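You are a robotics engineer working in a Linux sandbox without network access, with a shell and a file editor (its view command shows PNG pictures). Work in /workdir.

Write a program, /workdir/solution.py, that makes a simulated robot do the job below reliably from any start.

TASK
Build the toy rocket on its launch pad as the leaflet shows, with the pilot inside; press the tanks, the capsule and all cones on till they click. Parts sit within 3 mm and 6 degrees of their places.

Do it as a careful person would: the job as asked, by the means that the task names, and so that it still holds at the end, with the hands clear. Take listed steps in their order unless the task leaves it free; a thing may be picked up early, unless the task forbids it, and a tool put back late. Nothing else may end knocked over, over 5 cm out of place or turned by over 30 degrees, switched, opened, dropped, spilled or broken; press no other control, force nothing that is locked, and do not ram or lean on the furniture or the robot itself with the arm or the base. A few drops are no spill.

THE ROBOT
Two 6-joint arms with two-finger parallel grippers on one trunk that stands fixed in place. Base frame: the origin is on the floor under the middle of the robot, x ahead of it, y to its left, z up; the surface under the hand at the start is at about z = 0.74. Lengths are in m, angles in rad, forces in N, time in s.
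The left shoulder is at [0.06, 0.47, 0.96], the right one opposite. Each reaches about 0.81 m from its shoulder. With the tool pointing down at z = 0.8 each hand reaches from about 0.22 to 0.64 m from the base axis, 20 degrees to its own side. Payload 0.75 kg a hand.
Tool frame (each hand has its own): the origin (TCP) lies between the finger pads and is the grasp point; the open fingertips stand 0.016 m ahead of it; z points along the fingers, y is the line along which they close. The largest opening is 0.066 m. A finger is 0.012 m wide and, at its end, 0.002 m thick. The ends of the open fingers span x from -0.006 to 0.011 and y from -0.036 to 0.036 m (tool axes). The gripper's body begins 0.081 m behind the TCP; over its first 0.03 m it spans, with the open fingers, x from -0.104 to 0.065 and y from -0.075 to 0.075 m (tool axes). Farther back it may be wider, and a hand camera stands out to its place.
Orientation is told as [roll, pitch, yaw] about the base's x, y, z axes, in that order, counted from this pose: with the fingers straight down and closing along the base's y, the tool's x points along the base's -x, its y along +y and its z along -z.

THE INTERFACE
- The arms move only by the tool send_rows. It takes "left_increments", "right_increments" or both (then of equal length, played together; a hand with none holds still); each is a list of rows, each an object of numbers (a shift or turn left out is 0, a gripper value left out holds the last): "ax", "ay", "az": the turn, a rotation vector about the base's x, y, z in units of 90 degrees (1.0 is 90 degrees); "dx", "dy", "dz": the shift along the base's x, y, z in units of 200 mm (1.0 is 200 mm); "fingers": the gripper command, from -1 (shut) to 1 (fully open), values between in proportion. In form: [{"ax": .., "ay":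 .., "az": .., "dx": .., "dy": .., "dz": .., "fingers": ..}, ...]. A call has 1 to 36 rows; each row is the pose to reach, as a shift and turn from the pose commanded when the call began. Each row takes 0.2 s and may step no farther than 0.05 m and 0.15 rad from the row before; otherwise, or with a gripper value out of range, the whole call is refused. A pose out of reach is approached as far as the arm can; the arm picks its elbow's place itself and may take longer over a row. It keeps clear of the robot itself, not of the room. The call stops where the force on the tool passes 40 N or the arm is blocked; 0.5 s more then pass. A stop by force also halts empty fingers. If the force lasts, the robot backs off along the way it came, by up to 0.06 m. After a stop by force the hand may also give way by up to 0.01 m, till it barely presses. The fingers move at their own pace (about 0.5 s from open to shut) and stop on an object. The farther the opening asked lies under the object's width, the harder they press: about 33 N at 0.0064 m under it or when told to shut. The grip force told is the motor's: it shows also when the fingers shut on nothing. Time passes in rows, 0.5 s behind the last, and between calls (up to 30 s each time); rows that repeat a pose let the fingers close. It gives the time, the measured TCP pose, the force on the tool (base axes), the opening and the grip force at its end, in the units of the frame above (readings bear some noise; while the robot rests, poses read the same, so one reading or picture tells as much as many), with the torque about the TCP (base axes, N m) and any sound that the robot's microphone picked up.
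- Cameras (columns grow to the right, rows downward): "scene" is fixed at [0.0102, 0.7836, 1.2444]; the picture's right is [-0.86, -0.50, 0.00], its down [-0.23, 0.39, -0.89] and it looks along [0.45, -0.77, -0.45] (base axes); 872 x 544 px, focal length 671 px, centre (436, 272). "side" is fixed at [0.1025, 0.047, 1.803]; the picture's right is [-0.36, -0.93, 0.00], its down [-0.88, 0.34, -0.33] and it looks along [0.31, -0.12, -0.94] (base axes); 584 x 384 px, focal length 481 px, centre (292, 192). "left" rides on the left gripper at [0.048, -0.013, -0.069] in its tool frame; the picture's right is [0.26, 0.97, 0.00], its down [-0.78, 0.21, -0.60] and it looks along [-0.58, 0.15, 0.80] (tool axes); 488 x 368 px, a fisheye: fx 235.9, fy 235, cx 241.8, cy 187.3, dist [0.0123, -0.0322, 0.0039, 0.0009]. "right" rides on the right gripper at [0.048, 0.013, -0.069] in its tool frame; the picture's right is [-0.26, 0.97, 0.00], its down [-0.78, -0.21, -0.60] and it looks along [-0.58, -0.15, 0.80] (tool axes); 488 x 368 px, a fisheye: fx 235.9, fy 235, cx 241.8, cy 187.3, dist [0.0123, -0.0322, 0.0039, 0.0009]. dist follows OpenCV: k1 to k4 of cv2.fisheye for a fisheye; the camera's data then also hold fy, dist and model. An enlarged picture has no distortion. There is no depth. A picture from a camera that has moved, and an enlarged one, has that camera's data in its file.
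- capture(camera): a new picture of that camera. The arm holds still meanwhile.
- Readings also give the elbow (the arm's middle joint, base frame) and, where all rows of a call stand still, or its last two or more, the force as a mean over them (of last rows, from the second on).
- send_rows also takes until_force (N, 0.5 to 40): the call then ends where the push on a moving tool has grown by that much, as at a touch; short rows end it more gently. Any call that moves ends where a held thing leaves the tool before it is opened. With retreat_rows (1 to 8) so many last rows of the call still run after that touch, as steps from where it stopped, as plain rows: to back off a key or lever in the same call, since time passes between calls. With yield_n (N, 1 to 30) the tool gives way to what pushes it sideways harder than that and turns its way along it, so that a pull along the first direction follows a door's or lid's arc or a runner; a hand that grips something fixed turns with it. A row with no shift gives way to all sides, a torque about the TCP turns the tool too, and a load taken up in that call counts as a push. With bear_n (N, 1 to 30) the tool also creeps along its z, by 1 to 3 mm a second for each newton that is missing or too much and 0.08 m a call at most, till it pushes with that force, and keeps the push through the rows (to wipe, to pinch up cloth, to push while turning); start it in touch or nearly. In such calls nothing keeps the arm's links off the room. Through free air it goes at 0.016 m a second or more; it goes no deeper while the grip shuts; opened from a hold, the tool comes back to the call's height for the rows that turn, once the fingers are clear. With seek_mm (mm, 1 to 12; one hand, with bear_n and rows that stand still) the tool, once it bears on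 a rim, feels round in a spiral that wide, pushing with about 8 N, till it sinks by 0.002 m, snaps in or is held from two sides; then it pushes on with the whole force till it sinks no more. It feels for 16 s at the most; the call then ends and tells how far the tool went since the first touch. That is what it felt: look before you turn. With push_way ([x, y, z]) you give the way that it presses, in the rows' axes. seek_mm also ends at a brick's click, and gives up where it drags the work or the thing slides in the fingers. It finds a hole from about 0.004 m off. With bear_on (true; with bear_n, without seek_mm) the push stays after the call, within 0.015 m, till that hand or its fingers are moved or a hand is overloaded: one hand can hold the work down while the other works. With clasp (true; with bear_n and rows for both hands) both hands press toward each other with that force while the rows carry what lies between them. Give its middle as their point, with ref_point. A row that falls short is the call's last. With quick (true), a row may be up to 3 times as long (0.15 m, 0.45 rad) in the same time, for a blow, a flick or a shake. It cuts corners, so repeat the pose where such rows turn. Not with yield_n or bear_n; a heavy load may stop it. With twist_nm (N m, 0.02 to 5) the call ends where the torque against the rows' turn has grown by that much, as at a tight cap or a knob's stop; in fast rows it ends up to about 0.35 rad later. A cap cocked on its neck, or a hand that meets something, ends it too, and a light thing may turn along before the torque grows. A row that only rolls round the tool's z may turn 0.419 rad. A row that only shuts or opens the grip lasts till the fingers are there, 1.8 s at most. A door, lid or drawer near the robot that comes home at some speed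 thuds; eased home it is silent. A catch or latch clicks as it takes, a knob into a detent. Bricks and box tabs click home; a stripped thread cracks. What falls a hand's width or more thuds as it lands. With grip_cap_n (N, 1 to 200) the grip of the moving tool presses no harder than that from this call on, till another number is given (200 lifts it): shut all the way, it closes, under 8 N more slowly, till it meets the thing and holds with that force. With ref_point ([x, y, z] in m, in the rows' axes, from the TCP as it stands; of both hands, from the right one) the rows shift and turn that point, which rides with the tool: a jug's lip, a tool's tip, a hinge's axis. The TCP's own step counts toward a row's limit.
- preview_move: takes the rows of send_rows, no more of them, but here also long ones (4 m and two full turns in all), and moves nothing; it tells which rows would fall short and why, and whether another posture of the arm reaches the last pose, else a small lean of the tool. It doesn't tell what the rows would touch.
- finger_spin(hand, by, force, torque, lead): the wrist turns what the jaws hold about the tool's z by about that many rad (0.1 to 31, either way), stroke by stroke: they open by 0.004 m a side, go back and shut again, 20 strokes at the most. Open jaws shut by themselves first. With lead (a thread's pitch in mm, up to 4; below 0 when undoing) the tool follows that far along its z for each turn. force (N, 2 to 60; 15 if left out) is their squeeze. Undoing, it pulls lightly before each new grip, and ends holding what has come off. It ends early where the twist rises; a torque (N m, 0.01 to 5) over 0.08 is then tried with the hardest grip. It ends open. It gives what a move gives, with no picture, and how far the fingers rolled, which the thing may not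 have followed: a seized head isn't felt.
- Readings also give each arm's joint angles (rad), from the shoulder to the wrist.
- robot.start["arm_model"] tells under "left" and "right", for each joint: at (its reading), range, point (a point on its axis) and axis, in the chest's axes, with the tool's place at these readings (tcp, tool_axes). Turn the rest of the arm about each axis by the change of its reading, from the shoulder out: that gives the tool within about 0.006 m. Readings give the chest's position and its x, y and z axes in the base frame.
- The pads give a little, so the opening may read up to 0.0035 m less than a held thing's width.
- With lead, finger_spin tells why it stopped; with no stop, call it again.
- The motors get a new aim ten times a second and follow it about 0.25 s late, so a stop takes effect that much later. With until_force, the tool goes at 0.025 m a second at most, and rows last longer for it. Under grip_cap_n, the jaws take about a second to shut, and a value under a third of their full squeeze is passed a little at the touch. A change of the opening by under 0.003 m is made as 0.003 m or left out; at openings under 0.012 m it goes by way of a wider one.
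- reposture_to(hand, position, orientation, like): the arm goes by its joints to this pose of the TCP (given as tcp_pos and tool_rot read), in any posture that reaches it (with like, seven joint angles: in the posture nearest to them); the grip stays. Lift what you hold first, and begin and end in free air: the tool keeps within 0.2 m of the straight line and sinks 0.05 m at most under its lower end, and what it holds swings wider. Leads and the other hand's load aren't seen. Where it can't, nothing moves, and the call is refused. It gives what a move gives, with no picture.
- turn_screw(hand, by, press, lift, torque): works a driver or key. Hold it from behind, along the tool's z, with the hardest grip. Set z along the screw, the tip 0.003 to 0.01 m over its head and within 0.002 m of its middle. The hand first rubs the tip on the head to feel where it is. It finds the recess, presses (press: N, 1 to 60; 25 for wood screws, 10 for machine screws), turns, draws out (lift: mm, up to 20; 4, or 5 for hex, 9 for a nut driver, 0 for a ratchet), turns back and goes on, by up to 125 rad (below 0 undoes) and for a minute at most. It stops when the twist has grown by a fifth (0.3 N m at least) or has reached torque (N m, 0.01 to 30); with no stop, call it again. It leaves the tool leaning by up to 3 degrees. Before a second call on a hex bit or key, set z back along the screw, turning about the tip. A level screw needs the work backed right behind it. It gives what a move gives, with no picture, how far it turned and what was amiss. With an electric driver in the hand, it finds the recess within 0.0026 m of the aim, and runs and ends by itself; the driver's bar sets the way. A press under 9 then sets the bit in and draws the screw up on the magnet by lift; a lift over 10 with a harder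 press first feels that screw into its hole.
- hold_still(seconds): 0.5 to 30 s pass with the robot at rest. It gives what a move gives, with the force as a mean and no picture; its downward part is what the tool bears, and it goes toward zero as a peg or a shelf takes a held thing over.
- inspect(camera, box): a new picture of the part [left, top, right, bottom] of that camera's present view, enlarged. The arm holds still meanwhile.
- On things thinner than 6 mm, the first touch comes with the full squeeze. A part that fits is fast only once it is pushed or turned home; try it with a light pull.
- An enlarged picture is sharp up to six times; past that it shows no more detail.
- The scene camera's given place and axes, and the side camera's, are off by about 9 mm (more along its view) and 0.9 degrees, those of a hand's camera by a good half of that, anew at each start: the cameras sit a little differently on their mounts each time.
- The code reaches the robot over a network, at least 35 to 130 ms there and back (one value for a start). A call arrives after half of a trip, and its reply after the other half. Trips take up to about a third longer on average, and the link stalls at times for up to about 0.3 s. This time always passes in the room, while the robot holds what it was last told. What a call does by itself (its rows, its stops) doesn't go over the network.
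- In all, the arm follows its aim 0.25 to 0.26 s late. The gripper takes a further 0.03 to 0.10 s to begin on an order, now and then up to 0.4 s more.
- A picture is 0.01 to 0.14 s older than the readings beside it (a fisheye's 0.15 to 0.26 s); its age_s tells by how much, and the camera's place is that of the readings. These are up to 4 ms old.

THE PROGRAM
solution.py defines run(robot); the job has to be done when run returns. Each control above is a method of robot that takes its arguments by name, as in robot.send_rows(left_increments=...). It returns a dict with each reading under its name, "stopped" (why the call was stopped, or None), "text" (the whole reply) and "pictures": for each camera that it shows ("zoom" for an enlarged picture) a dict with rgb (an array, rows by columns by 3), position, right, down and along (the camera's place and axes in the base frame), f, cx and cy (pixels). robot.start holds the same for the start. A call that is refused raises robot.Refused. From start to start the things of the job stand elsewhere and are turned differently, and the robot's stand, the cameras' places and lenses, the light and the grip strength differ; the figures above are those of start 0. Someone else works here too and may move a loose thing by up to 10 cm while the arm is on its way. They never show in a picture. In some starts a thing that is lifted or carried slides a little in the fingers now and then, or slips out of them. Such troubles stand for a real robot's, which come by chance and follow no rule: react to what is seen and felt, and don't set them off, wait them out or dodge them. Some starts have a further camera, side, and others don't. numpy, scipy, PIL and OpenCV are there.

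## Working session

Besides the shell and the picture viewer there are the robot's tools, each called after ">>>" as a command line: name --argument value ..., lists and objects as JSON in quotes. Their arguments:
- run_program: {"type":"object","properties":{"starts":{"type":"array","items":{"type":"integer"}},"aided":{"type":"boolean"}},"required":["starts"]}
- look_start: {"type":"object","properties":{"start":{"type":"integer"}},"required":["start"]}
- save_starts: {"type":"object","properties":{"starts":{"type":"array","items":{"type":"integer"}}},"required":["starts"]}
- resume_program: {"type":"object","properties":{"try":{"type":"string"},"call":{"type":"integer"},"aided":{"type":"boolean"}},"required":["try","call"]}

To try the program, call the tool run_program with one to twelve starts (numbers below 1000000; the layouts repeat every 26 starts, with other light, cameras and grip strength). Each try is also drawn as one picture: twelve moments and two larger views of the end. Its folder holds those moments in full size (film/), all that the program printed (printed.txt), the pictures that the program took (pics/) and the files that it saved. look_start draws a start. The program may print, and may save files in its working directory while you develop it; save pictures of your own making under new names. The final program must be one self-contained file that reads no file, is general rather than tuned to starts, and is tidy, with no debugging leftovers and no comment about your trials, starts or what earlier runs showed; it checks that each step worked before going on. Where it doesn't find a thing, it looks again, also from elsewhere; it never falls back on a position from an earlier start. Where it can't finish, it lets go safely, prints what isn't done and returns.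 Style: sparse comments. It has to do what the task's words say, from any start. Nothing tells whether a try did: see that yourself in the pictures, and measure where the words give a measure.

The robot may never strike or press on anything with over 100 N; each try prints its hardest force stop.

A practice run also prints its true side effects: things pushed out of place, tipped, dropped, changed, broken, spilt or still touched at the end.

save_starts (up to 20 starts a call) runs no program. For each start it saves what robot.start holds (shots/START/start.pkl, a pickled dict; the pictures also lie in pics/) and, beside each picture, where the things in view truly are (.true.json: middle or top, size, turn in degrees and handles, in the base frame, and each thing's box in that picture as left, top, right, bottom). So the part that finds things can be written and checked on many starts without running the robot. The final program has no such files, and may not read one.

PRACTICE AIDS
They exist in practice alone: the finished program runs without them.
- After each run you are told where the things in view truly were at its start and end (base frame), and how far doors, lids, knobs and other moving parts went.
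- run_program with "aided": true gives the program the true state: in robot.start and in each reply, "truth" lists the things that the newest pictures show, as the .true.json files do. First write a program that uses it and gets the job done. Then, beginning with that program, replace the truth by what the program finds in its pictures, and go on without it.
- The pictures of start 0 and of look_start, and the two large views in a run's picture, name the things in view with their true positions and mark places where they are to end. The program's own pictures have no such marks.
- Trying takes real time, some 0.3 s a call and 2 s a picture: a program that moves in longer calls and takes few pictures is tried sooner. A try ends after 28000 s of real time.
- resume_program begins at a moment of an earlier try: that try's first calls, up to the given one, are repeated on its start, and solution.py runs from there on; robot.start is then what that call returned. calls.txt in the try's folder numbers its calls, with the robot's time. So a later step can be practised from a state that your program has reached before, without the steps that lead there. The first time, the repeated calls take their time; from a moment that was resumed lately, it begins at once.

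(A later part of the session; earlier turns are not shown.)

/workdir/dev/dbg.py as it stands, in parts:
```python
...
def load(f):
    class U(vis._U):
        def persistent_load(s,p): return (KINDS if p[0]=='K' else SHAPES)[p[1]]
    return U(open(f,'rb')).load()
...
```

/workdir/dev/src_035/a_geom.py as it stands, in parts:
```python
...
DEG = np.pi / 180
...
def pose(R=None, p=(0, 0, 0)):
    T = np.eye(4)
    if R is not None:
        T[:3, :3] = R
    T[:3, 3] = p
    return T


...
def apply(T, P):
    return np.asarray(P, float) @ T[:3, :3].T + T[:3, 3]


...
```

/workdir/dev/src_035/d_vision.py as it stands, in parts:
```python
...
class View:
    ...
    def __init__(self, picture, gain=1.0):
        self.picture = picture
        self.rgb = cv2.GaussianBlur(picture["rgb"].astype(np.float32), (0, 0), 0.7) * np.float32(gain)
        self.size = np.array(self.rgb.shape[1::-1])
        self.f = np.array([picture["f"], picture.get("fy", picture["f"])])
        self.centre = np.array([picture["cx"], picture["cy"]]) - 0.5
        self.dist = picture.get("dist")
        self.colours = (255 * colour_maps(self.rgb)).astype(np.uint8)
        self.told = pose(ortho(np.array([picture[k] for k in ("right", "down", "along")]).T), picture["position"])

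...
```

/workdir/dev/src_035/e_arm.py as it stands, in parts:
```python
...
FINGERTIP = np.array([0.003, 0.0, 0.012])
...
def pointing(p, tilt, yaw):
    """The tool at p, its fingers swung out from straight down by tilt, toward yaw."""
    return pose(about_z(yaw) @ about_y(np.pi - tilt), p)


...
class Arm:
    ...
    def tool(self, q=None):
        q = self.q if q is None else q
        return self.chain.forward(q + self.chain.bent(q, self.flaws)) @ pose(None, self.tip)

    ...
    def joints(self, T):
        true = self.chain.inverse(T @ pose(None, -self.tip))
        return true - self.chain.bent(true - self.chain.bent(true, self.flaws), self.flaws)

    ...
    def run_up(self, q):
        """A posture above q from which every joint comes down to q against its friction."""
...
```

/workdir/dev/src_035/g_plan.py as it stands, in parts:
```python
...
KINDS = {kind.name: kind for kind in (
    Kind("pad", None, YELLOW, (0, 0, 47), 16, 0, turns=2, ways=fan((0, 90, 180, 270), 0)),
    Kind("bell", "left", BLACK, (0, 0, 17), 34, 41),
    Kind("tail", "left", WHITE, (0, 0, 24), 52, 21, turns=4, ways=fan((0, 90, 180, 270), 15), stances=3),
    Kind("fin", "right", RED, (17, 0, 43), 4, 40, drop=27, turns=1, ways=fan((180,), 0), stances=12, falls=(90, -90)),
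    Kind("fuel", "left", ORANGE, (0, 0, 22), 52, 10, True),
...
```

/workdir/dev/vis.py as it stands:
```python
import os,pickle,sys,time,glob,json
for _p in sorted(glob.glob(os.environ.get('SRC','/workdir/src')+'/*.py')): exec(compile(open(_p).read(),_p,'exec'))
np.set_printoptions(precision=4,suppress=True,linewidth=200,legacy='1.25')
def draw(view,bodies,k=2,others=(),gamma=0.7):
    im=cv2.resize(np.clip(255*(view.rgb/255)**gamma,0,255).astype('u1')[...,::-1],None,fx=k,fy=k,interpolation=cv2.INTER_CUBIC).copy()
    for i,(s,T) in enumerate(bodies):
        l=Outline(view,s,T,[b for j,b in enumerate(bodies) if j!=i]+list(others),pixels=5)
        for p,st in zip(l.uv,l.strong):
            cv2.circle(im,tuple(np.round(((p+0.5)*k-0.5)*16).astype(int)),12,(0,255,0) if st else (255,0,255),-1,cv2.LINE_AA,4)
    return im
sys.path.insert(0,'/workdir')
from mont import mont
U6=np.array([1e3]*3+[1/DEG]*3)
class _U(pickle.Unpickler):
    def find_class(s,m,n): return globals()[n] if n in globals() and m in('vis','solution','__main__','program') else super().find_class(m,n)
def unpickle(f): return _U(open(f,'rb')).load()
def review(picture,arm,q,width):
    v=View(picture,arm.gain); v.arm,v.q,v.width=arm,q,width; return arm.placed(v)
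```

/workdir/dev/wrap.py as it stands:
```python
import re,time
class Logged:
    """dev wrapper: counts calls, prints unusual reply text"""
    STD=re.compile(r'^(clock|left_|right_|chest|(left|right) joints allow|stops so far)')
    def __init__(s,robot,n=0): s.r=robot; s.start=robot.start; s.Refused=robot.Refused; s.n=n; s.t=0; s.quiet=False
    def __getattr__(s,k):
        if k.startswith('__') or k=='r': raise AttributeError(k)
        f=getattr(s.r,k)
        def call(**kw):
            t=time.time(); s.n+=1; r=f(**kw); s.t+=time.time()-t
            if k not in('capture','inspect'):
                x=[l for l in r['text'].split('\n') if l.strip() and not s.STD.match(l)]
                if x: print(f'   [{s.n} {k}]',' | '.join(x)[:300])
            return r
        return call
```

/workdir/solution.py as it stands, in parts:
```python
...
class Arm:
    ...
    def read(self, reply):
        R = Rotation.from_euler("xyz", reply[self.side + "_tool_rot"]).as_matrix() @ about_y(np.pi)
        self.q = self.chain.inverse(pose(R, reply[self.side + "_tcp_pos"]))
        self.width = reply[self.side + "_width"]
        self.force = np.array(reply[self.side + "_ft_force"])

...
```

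View /workdir/runs/035_start114/film.png

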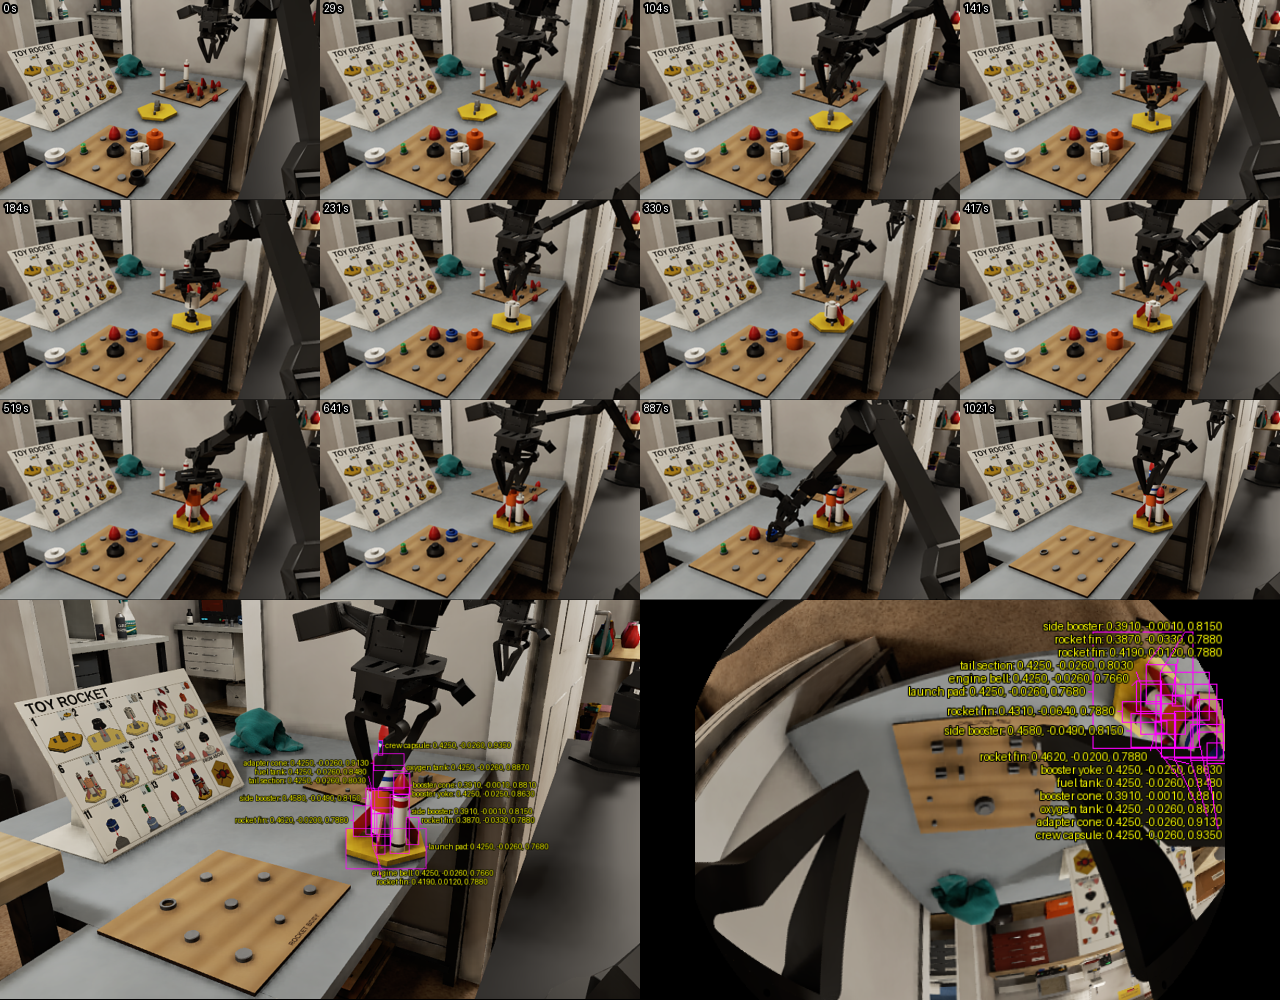

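```bash
cd /workdir; python - <<'EOF'
import cv2,glob,numpy as np,os
def pics(s): return sorted(glob.glob(f'runs/035_start{s}/pics/*.png'),key=lambda f:int(os.path.basename(f).split('_')[0]))
def tile(f,t,n=300):
    im=cv2.imread(f); k=n/max(im.shape[:2]); im=cv2.resize(im,None,fx=k,fy=k); im=np.pad(im,((0,n-im.shape[0]),(0,n-im.shape[1]),(0,0)))
    cv2.putText(im,t,(4,18),0,.6,(0,255,255),2); return im
a=[tile(pics(s)[-1],str(s)) for s in range(107,117)]
P=pics(114); idx=np.linspace(len(P)*.70,len(P)*.86,10).astype(int)
b=[tile(P[i],'114:'+os.path.basename(P[i])[:3]) for i in idx]
cv2.imwrite('v/end035.png',np.vstack([np.hstack(r[i:i+5]) for r in (a,b) for i in (0,5)]))
EOF
for s in 108 109 110; do cat runs/035_start$s/printed.txt | head -5; done
```

```text
Trouble: the fingers did not close on the fin.
The rocket is built.
Trouble: the pad is not where it was.
The rocket is built.
Trouble: the oxygen is not where it was.
The rocket is built.
```

View /workdir/v/end035.png

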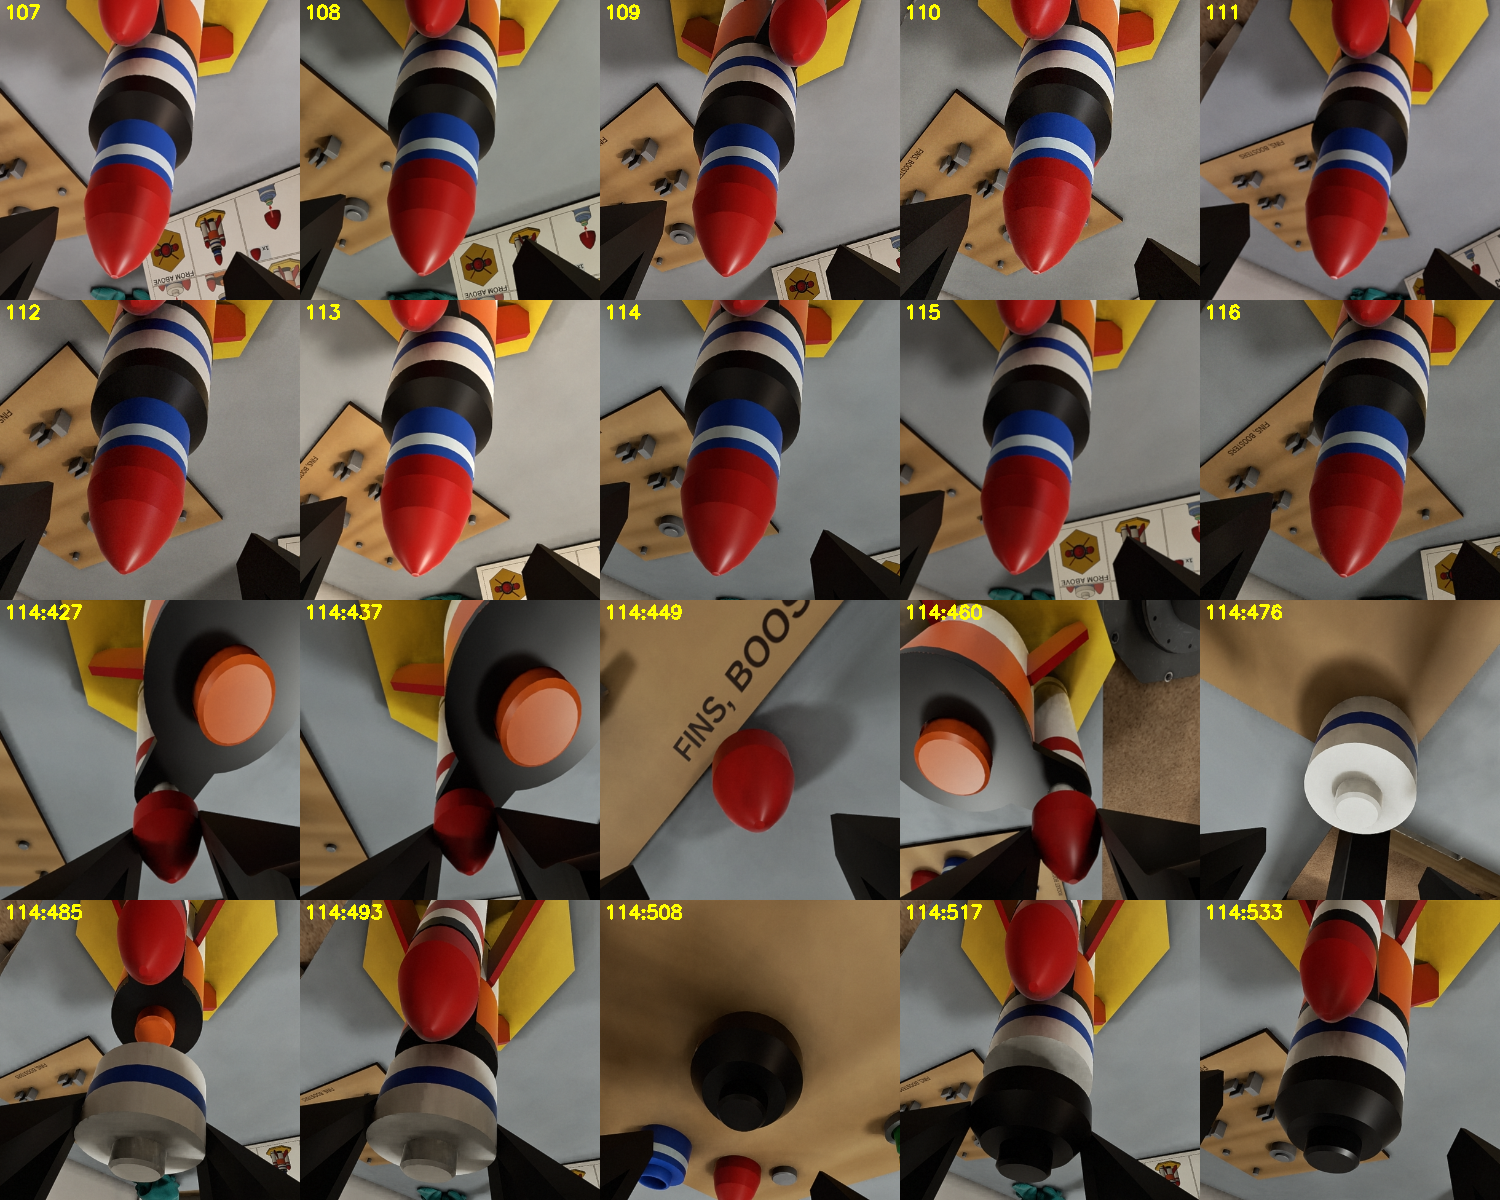

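```bash
cd /workdir; python - <<'EOF'
import cv2,glob,numpy as np,os
def pics(s): return sorted(glob.glob(f'runs/035_start{s}/pics/*.png'),key=lambda f:int(os.path.basename(f).split('_')[0]))
for s in (108,109,110):
    print(s,[os.path.basename(f)[:-4] for f in pics(s) if 'zoom' not in f])
    L=[l.split() for l in open(f'runs/035_start{s}/calls.txt')]
    print('  reposture',[(l[0],l[1]) for l in L if l[-1].startswith('repost')], 'lines with extra',[ ' '.join(l) for l in L if len(l)>4][:5])
print([os.path.basename(f)[:-4] for f in pics(114) if 425<int(os.path.basename(f).split('_')[0])<475])
EOF
```

```text
108 ['000_scene', '000_left', '000_right', '000_side', '005_left', '006_left', '009_left', '013_left', '016_left', '021_left', '025_right', '026_right', '029_right', '033_right', '036_right', '041_right']
  reposture [('1', '2.3'), ('2', '3.7')] lines with extra []
109 ['000_scene', '000_left', '000_right', '000_side', '005_left', '006_left', '009_left', '013_left', '016_left', '020_left', '024_right', '025_right', '028_right', '032_right', '035_right', '039_right', '046_left']
  reposture [('1', '2.3'), ('2', '3.7')] lines with extra []
110 ['000_scene', '000_left', '000_right', '000_side', '005_left', '006_left', '009_left', '013_left', '016_left', '020_left', '024_right', '025_right', '028_right', '032_right', '035_right', '039_right', '043_right', '045_right', '047_right', '482_left', '484_left', '487_left', '489_left']
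  reposture [('1', '2.3'), ('2', '3.7')] lines with extra []
['427_zoom', '429_zoom', '431_zoom', '433_zoom', '437_zoom', '439_zoom', '447_zoom', '449_zoom', '451_zoom', '455_zoom', '457_zoom', '460_zoom', '463_zoom', '465_zoom', '473_zoom']
```

```bash
cd /workdir; python - <<'EOF'
import cv2,glob,numpy as np,os
def pics(s): return sorted(glob.glob(f'runs/035_start{s}/pics/*.png'),key=lambda f:int(os.path.basename(f).split('_')[0]))
def num(f): return int(os.path.basename(f).split('_')[0])
def tile(f,t,n=250):
    im=cv2.imread(f); k=n/max(im.shape[:2]); im=cv2.resize(im,None,fx=k,fy=k,interpolation=cv2.INTER_AREA); im=np.pad(im,((0,n-im.shape[0]),(0,n-im.shape[1]),(0,0)))
    cv2.putText(im,t,(4,18),0,.55,(0,255,255),2); return im
rows=[]
def row(s,fs):
    t=[tile(f,f'{s}:{num(f)}') for f in fs][:6]; t+=[np.zeros_like(t[0])]*(6-len(t)); rows.append(np.hstack(t))
row(114,[f for f in pics(114) if num(f) in (447,473)]+['runs/035_start114/pics/618_zoom.png'])
row(109,[f for f in pics(109) if 39<=num(f)<=56])
row(110,[f for f in pics(110) if 479<=num(f)<=496])
cv2.imwrite('v/a.png',np.vstack(rows))
# 108: find a grip call followed by opening and another approach
L=[l.split() for l in open('runs/035_start108/calls.txt')]
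print(' '.join(f"{l[0]}{l[-1][0]}" for l in L[100:330]))
print([num(f) for f in pics(108) if 100<num(f)<340])
EOF
cat runs/035_start110/pics/*480*.json 2>/dev/null | head -c 300
```

```text
101i 102s 103i 104s 105i 106s 107s 108s 109s 110i 111s 112i 113s 114i 115s 116i 117s 118i 119s 120s 121i 122s 123s 124i 125s 126s 127s 128s 129i 130s 131i 132s 133i 134s 135i 136s 137s 138s 139i 140s 141i 142s 143i 144s 145i 146s 147s 148i 149s 150i 151s 152i 153s 154i 155s 156s 157i 158s 159i 160s 161i 162s 163i 164s 165i 166s 167i 168s 169s 170i 171s 172i 173s 174i 175s 176s 177s 178s 179i 180s 181i 182s 183i 184s 185s 186s 187s 188s 189i 190s 191s 192i 193s 194i 195s 196s 197s 198s 199s 200i 201s 202s 203i 204s 205i 206s 207s 208s 209s 210s 211i 212s 213i 214s 215i 216s 217i 218s 219s 220s 221i 222s 223i 224s 225i 226s 227s 228i 229s 230s 231i 232s 233s 234s 235s 236i 237s 238i 239s 240i 241s 242i 243s 244s 245s 246s 247i 248s 249i 250s 251s 252s 253i 254s 255i 256s 257i 258s 259i 260s 261i 262s 263i 264s 265i 266s 267s 268i 269s 270i 271s 272i 273s 274s 275i 276s 277i 278s 279i 280s 281i 282s 283s 284i 285s 286s 287i 288s 289s 290s 291s 292i 293s 294s 295i 296s 297i 298s 299s 300s 301i 302s 303i 304s 305i 306s 307s 308i 309s 310i 311s 312s 313s 314s 315s 316s 317s 318s 319i 320s 321s 322i 323s 324i 325s 326i 327s 328s 329s 330i
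[103, 105, 108, 113, 118, 122, 125, 127, 133, 135, 137, 139, 142, 145, 148, 154, 156, 158, 160, 165, 167, 169, 172, 175, 177, 179, 182, 185, 187, 189, 191, 194, 196, 199, 201, 203, 209, 211, 213, 220, 224, 226, 232, 236, 238, 244, 247, 249, 251, 255, 257, 260, 263, 266, 271, 273, 276, 278, 283, 285, 289, 291, 294, 296, 298, 300, 302, 305, 307, 310, 313, 315, 317, 319, 322, 325, 330, 334, 336]
```

View /workdir/v/a.png

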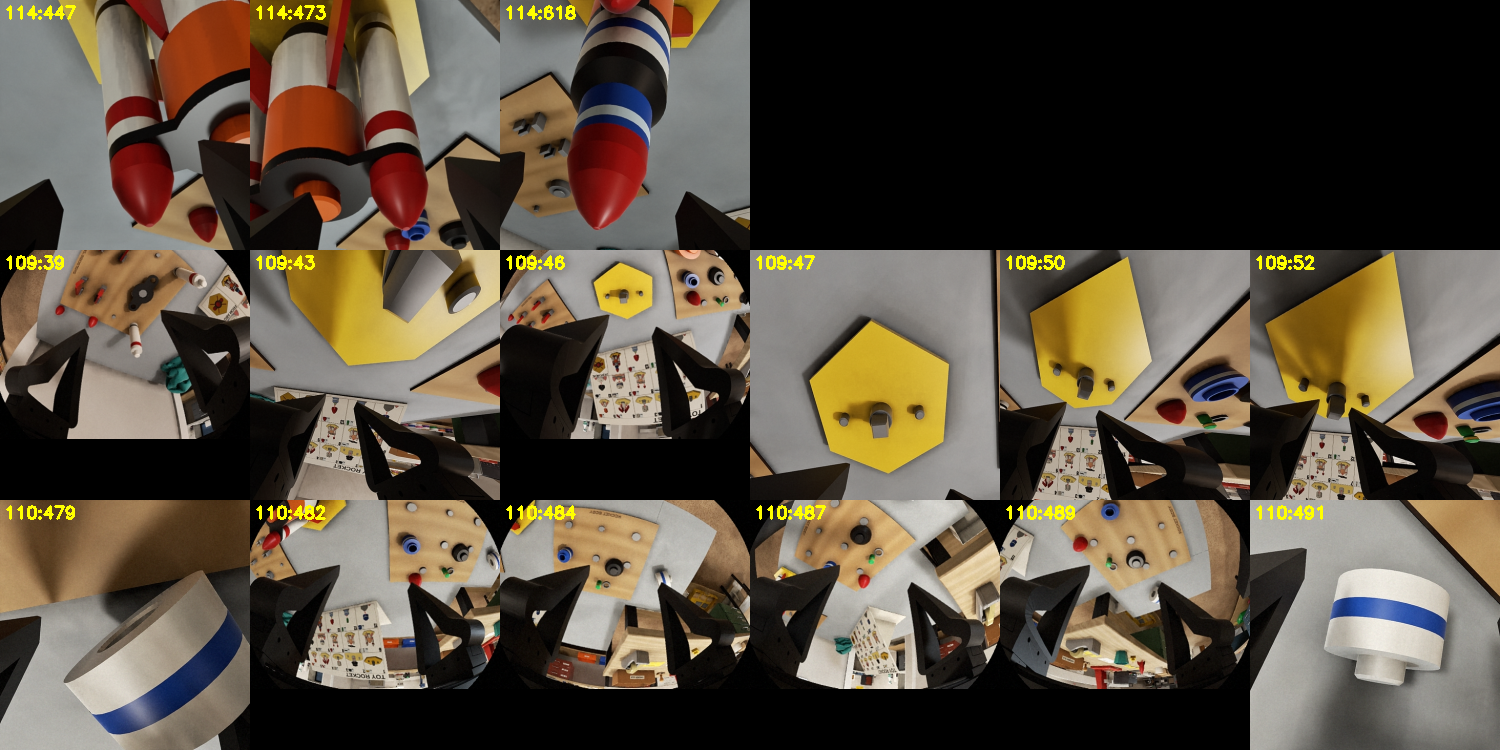

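```bash
cd /workdir; python - <<'EOF'
import cv2,glob,numpy as np,os,json
def pics(s): return sorted(glob.glob(f'runs/035_start{s}/pics/*.png'),key=lambda f:int(os.path.basename(f).split('_')[0]))
def num(f): return int(os.path.basename(f).split('_')[0])
def tile(f,t,n=300):
    im=cv2.imread(f); k=n/max(im.shape[:2]); im=cv2.resize(im,None,fx=k,fy=k,interpolation=cv2.INTER_AREA); im=np.pad(im,((0,n-im.shape[0]),(0,n-im.shape[1]),(0,0)))
    cv2.putText(im,t,(4,18),0,.55,(0,255,255),2); return im
rows=[]
def row(s,fs):
    t=[tile(f,f'{s}:{num(f)}') for f in fs][:5]; t+=[np.zeros_like(t[0])]*(5-len(t)); rows.append(np.hstack(t))
P=[f for f in pics(110) if num(f)<=479]; row(110,P[-5:])
for f in P[-5:]:
    j=json.load(open(f[:-4]+'.json')); print(num(f),np.round(j['position'],3),np.round(j['along'],2))
P=[f for f in pics(110) if 491<=num(f)]; row(110,P[:5]); row(110,P[5:10])
cv2.imwrite('v/a.png',np.vstack(rows))
P=[f for f in pics(108) if 127<=num(f)<=340]
T=[tile(f,str(num(f)),150) for f in P]; T+=[np.zeros_like(T[0])]*(-len(T)%10)
cv2.imwrite('v/b.png',np.vstack([np.hstack(T[i:i+10]) for i in range(0,len(T),10)]))
EOF
```

```text
462 [ 0.273 -0.013  0.943] [ 0.77  0.08 -0.63]
471 [ 0.253 -0.097  0.961] [ 0.64  0.63 -0.44]
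474 [0.432 0.479 0.873] [ 0.35 -0.75 -0.56]
477 [0.44  0.35  0.883] [ 0.3   0.7  -0.64]
479 [0.438 0.357 0.831] [ 0.3   0.7  -0.65]
```

View /workdir/v/a.png

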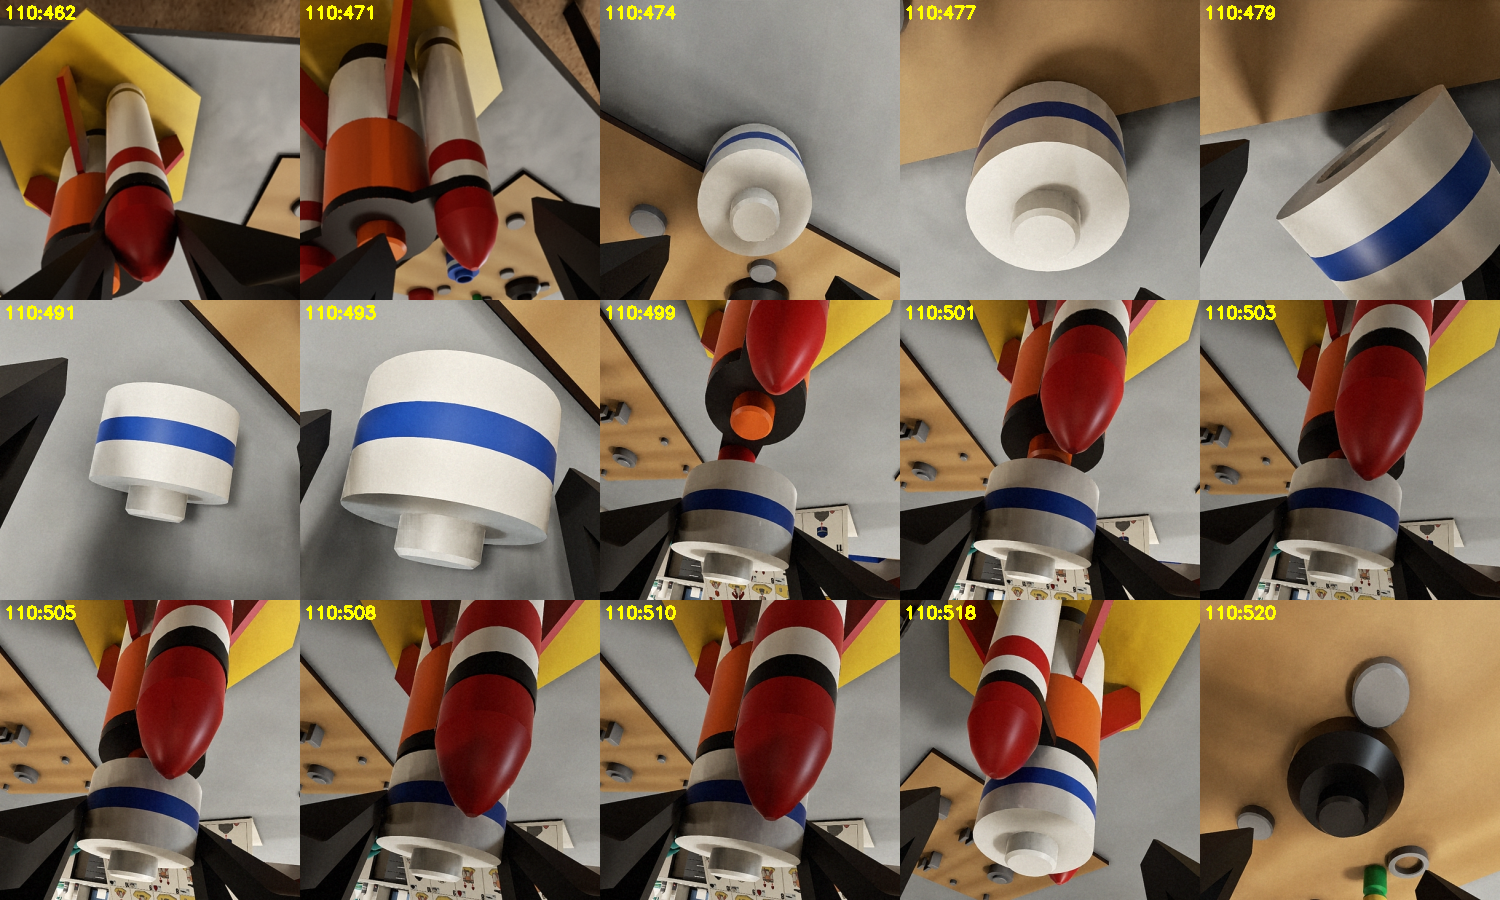

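View /workdir/v/b.png

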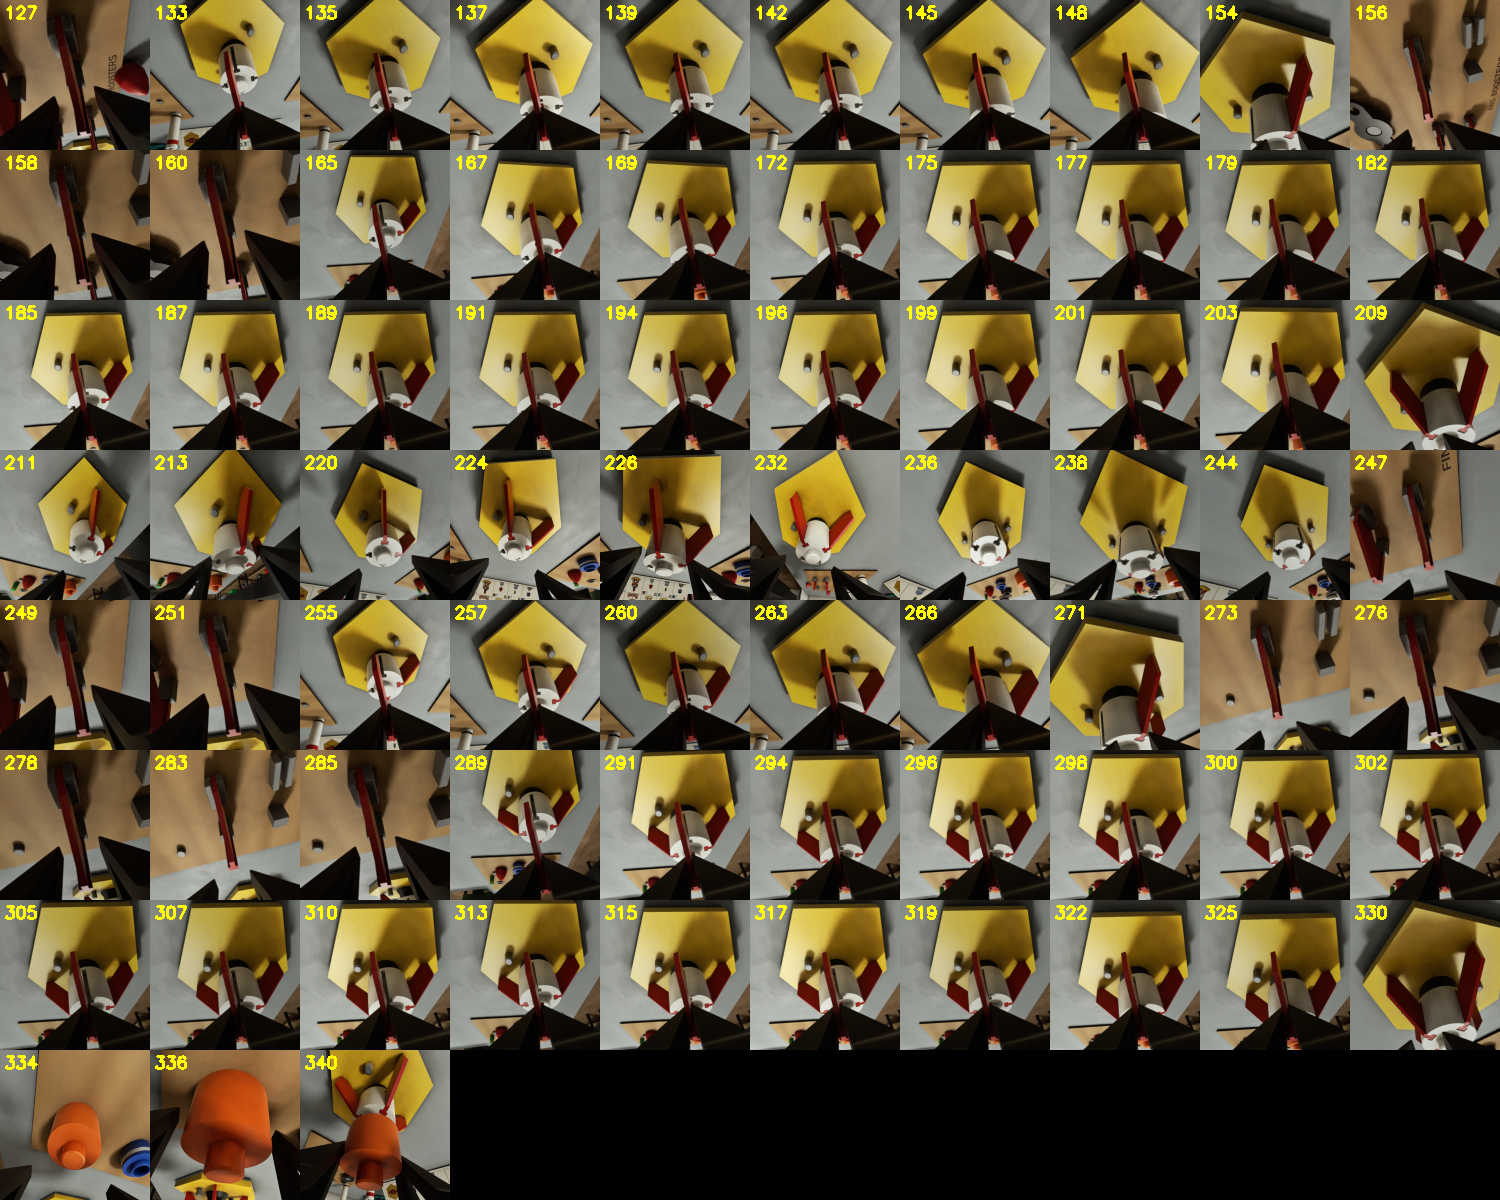

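```bash
cd /workdir/dev; cat > t_runup.py <<'EOF'
from dbg import *
job=load('/workdir/runs/034_start9/ck_531.pkl'); arm=job.arms['left']; kind=KINDS['oxygen']
def show(q,name):
    T=arm.tool(q); up=arm.run_up(q)-q; tip=apply(T,FINGERTIP)
    out=[]
    for s in (1,.65,.35,.12):
        d=apply(arm.tool(q+s*up),FINGERTIP)-tip; out.append((round(d[2]*1e3),round(d@T[:3,1]*1e3,1)))
    d=apply(arm.tool(q+up),FINGERTIP)-tip
    print(name,(q/DEG).round(),'(height, along closing axis)',out,'xy',(d[:2]*1e3).round(1))
show(np.radians([-22,22,123,-22,36,133]),'start 9')
for way in (90,-90,0):
    for p in ((.462,.413),(.363,.301),(.6,.4),(.468,.177)):
        show(arm.joints(pointing([*p,.762],15*DEG,way*DEG)@pose(None,-FINGERTIP)),f'{p} {way}')
EOF
python t_runup.py
```

```text
Traceback (most recent call last):
  File "/workdir/dev/t_runup.py", line 2, in <module>
    job=load('/workdir/runs/034_start9/ck_531.pkl'); arm=job.arms['left']; kind=KINDS['oxygen']
  File "/workdir/dev/dbg.py", line 42, in load
    return U(open(f,'rb')).load()
           ~~~~~~~~~~~~~~~~~~~~^^
  File "/workdir/dev/vis.py", line 15, in find_class
    def find_class(s,m,n): return globals()[n] if n in globals() and m in('vis','solution','__main__','program') else super().find_class(m,n)
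                                                                                                                      ~~~~~~~~~~~~~~~~~~^^^^^
AttributeError: Can't get attribute 'Landmark' on <module 'vis' from '/workdir/dev/vis.py'>
```

```bash
cd /workdir; cmp solution.py dev/solution_035.py && echo same; wc -l solution.py; python - <<'E'
import ast
s=open('solution.py').read()
ast.parse(s)
print(max(len(l) for l in s.splitlines()))
E
grep -n "open(\|pickle\|truth\|np.save\|imwrite\|np.load" solution.py; echo ---; grep -n "#" solution.py | head -60; echo ---; grep -n "print(" solution.py
```

```text
same
1961 solution.py
120
---
111:# ---------------------------------------------------------------- solids (given in mm)
300:# ---------------------------------------------------------------- the kit and the gripper
381:# ---------------------------------------------------------------- pictures and model fitting
609:# ---------------------------------------------------------------- the arms
895:# ---------------------------------------------------------------- finding things
1099:# ---------------------------------------------------------------- planning
1171:# The leaflet's steps, each with its seats in the pad's frame.
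1307:# ---------------------------------------------------------------- the job
1338:    # ---- the scene
1377:    # ---- finding things
1545:    # ---- taking
1603:    # ---- the pad
1654:    # ---- putting on
1866:    # ---- trouble
---
1923:                print(f"Trouble: {trouble}.")
1961:    print("Not done: " + "; ".join(undone) + "." if undone else "The rocket is built.")
```

```bash
cd /workdir; ls; ls src dev | head -150; ls tries 2>/dev/null | tail -15
```

```text
__pycache__
build.py
dev
last.sh
mont.py
ov.py
pics
runs
shots
solution.py
src
start0
t_reach.py
t_top.py
truth.py
v
dev:
__pycache__
dbg.py
drop.json
ed.py
hand.pkl
kin.py
main.py
main_drop.py
main_tour.py
pad3.pkl
pmodels.py
resume.txt
shapes.pkl
solution_031.py
solution_035.py
src_027
src_029
src_030
src_031
src_034
src_035
sum.sh
t_bench.py
t_bench2.py
t_bench3.py
t_bias.py
t_big.py
t_cal.py
t_cap.py
t_chk.py
t_climb.py
t_err.py
t_fall.py
t_fall2.py
t_fall3.py
t_fall4.py
t_fall5.py
t_fin.py
t_fin2.py
t_fing.py
t_fing2.py
t_free.py
t_head.py
t_kin.py
t_lag.py
t_low.py
t_mos.py
t_mos2.py
t_near.py
t_near2.py
t_pad.py
t_pilot2.py
t_pink.py
t_pres.py
t_q.py
t_reg.py
t_runup.py
t_s2.py
t_s3.py
t_s4.py
t_s5.py
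t_search.py
t_shape.py
t_sight.py
t_slid.py
t_slide.py
t_spare.py
t_spot.py
t_stiff.py
t_tip.py
t_top2.py
t_x.py
tours.pkl
unused.py
vis.py
wrap.py

src:
a_geom.py
b_shapes.py
c_models.py
d_vision.py
e_arm.py
f_search.py
g_plan.py
h_job.py
```

```bash
cd /workdir; sed -n 1,110p solution.py; sed -n 296,382p solution.py
```

```text
"""Builds the toy rocket on its launch pad.

The hand cameras find the parts by fitting their outlines, the pad serves to calibrate the arms, and each
part is lined up with its seat in pictures that show both before it is lowered and pressed home.
"""
import functools
import itertools

import cv2
import numpy as np
from scipy.optimize import least_squares, linear_sum_assignment
from scipy.spatial import ConvexHull, cKDTree
from scipy.spatial.transform import Rotation

MM = 0.001
UP = np.array([0.0, 0.0, 1.0])
DEG = np.pi / 180


def rot(v):
    return cv2.Rodrigues(np.asarray(v, float).reshape(3, 1))[0]


def rvec(R):
    return Rotation.from_matrix(R).as_rotvec()


def pose(R=None, p=(0, 0, 0)):
    T = np.eye(4)
    if R is not None:
        T[:3, :3] = R
    T[:3, 3] = p
    return T


def upright(p, yaw=0.0):
    return pose(rot([0, 0, yaw]), p)


def spun(yaw):
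    return upright((0, 0, 0), yaw)


def raised(T, height):
    """T moved along its own z."""
    return T @ pose(None, height * UP)


def inv(T):
    return pose(T[:3, :3].T, -T[:3, :3].T @ T[:3, 3])


def apply(T, P):
    return np.asarray(P, float) @ T[:3, :3].T + T[:3, 3]


def shifted(T, d):
    return pose(T[:3, :3], T[:3, 3] + d)


def nudged(T, x):
    """T moved by x[:3] and turned by x[3:] about its own origin, in the outer frame's axes."""
    return pose(rot(x[3:]) @ T[:3, :3], T[:3, 3] + x[:3])


def turned(T, turn, point):
    """T turned by an outer rotation vector about a point of its own."""
    return pose(rot(turn) @ T[:3, :3], apply(T, point)) @ pose(None, -np.asarray(point))


def gap(A, B):
    """The nudge that takes B to A."""
    return np.r_[A[:3, 3] - B[:3, 3], rvec(A[:3, :3] @ B[:3, :3].T)]


def norm(v):
    return float(np.linalg.norm(v))


def unit(v):
    v = np.asarray(v, float)
    return v / (np.linalg.norm(v, axis=-1, keepdims=True) + 1e-12)


def ortho(M):
    u, _, v = np.linalg.svd(M)
    return u @ v


def wrap(a, period=2 * np.pi):
    return (a + period / 2) % period - period / 2


def heading(v):
    return float(np.arctan2(v[1], v[0]))


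def level(a):
    return np.array([np.cos(a), np.sin(a), 0.0])


def swing(a, b):
    """The least turn that takes direction a to direction b."""
    c = np.cross(a, b)
    return rot(unit(c) * np.arctan2(norm(c), np.dot(a, b)))


def lean(T):
    return float(np.arccos(np.clip(T[2, 2], -1, 1)))

        return np.vstack(P), np.vstack(D)



# ---------------------------------------------------------------- the kit and the gripper

def stud(r, z0, z1, colour):
    return [(r, z0, colour), (r, z1 - 1.5, colour), (r - 1.5, z1, colour), (0, z1, colour)]


def square(half, z):
    return [(x * half, y * half, z) for x in (-1, 1) for y in (-1, 1)]


def arc(r, a0, a1, n, x=0.0):
    return [(x + r * np.cos(a), r * np.sin(a)) for a in np.linspace(a0, a1, n)]


def ogive(r, top, tip):
    curve = [(tip + (r - tip) * (1 - 0.48 * s - 0.52 * s ** 3.1), 10 + (top - 10) * s, RED)
             for s in np.linspace(0, 1, 8)]
    return Shape(Lathe([(0, 0, RED), (r, 0, RED), *curve, (0, top, RED)]))


def slotted_drum():
    a = np.arcsin(2.35 / 26)
    slot = [(21.4, -2.35), (21.4, -4.7), (16.5, -4.7), (16.5, 4.7), (21.4, 4.7), (21.4, 2.35)]
    quarter = np.array(slot + arc(26, a, np.pi / 2 - a, 9))
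    return np.vstack([quarter @ rot([0, 0, (k + 0.5) * np.pi / 2])[:2, :2].T for k in range(4)])


def yoke_outline():
    half = arc(13, -np.pi / 2, np.pi / 2, 11, 41) + arc(26, np.pi / 6, 5 * np.pi / 6, 14)
    holes = [arc(r, 0, 2 * np.pi, n, x)[:-1] for r, n, x in ((11.5, 21, 0), (6.6, 15, -41), (6.6, 15, 41))]
    return [half + [(-x, -y) for x, y in half], *holes]


def slab(outline, half, colour):
    return Hull([(x, y, z) for x, z in outline for y in (-half, half)], colour)


SHAPES = {
    "pad": Shape(Hull([(x, y, z) for x, y in arc(80, np.pi / 6, 11 * np.pi / 6, 6) for z in (6, 16)], YELLOW),
                 Lathe([(11, 16, GREY), (11, 36, GREY), (0, 36, GREY)]),
                 Hull(square(8, 36) + square(8, 54) + square(6.5, 57), GREY),
                 *[Lathe(stud(5, 16, 30, GREY), (x, 0)) for x in (-41, 41)]),
    "bell": Shape(Lathe([(12.5, 0, BLACK), (22, 0, BLACK), (17, 11, BLACK), (17, 20, BLACK), (12.5, 20, BLACK),
                         (12.5, 0, BLACK)])),
    "tail": Shape(Plate([slotted_drum()], 0, 44, WHITE), Lathe(stud(11, 44, 54, WHITE))),
    "fin": Shape(Hull([(x, y, z) for x in (0, 4) for y in (-4.4, 4.4) for z in (24.5, 62)]
                      + [(x, y, 22) for x in (1.2, 2.8) for y in (-2.4, 2.4)], RED),
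                 slab([(3.5, 27), (3.5, 62), (10, 62), (10, 27)], 2, RED),
                 slab([(9.99, 62), (43, 24), (43, 0), (33, 0), (9.99, 27)], 2, RED)),
    "fuel": Shape(Lathe([(0, 0, ORANGE), (26, 0, ORANGE), (26, 40, ORANGE), *stud(11, 40, 56, ORANGE)])),
    "booster": Shape(Lathe([(0, 0, WHITE), (13, 0, WHITE), (13, 10, BLACK), (13, 16, WHITE), (13, 84, RED),
                            (13, 96, WHITE), (13, 104, WHITE), *stud(6, 104, 119, WHITE)])),
    "yoke": Shape(Plate(yoke_outline(), 0, 6, BLACK)),
    "cone": ogive(13, 30.1, 1.5),
    "oxygen": Shape(Lathe([(0, 0, WHITE), (26, 0, WHITE), (26, 12, BLUE), (26, 20, WHITE), (26, 32, WHITE),
                           *stud(11, 32, 42, WHITE)])),
    "adapter": Shape(Lathe([(0, 0, BLACK), (26, 0, BLACK), (26, 11, BLACK), (19, 20, BLACK),
                            *stud(11, 20, 30, BLACK)])),
    "capsule": Shape(Lathe([(0, 0, BLUE), (19, 0, BLUE), (19, 14.8, WHITE), (19, 20.8, BLUE), (19, 26, BLUE),
                            (11, 26, BLUE), (11, 33.3, BLUE), (10.3, 34, BLUE), (9, 34, BLUE), (9, 13, BLUE),
                            (0, 13, BLUE)])),
    "pilot": Shape(Lathe([(0, 0, GREEN), (7.7, 0, GREEN), (7.7, 16.2, GREEN), (5.1, 19.2, GREEN), (7.65, 21.8, GREEN),
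                          (7.65, 23.2, WOOD), (7.65, 27.3, GREEN), (7.65, 28.4, GREEN), (4.1, 31.6, GREEN),
                          (0, 31.6, GREEN)])),
    "nose": ogive(19, 42.3, 1.8),
}


def fingers(width):
    """The two fingers in the tool's frame at this opening."""
    solids = []
    for side in (-1, 1):
        def solid(outline):
            return Hull([(x, side * (width / MM / 2 + y), z) for x, z in outline
                         for y in (-0.33 + 0.094 * (16 - z), min(0.18 + 0.428 * (16 - z), 25))], FINGER)

        solids += [solid([(-2, 16), (8.8, 16), (20.6, -42), (23.5, -56), (-26.2, -56), (-21.5, -42)]),
                   solid([(20, -40), (27, -45), (27, -51), (8, -58)]),
                   solid([(-12.6, -56.5), (23.8, -56.5), (23.8, -81), (-12.6, -81)])]
    return Shape(*solids)

# ---------------------------------------------------------------- pictures and model fitting
```

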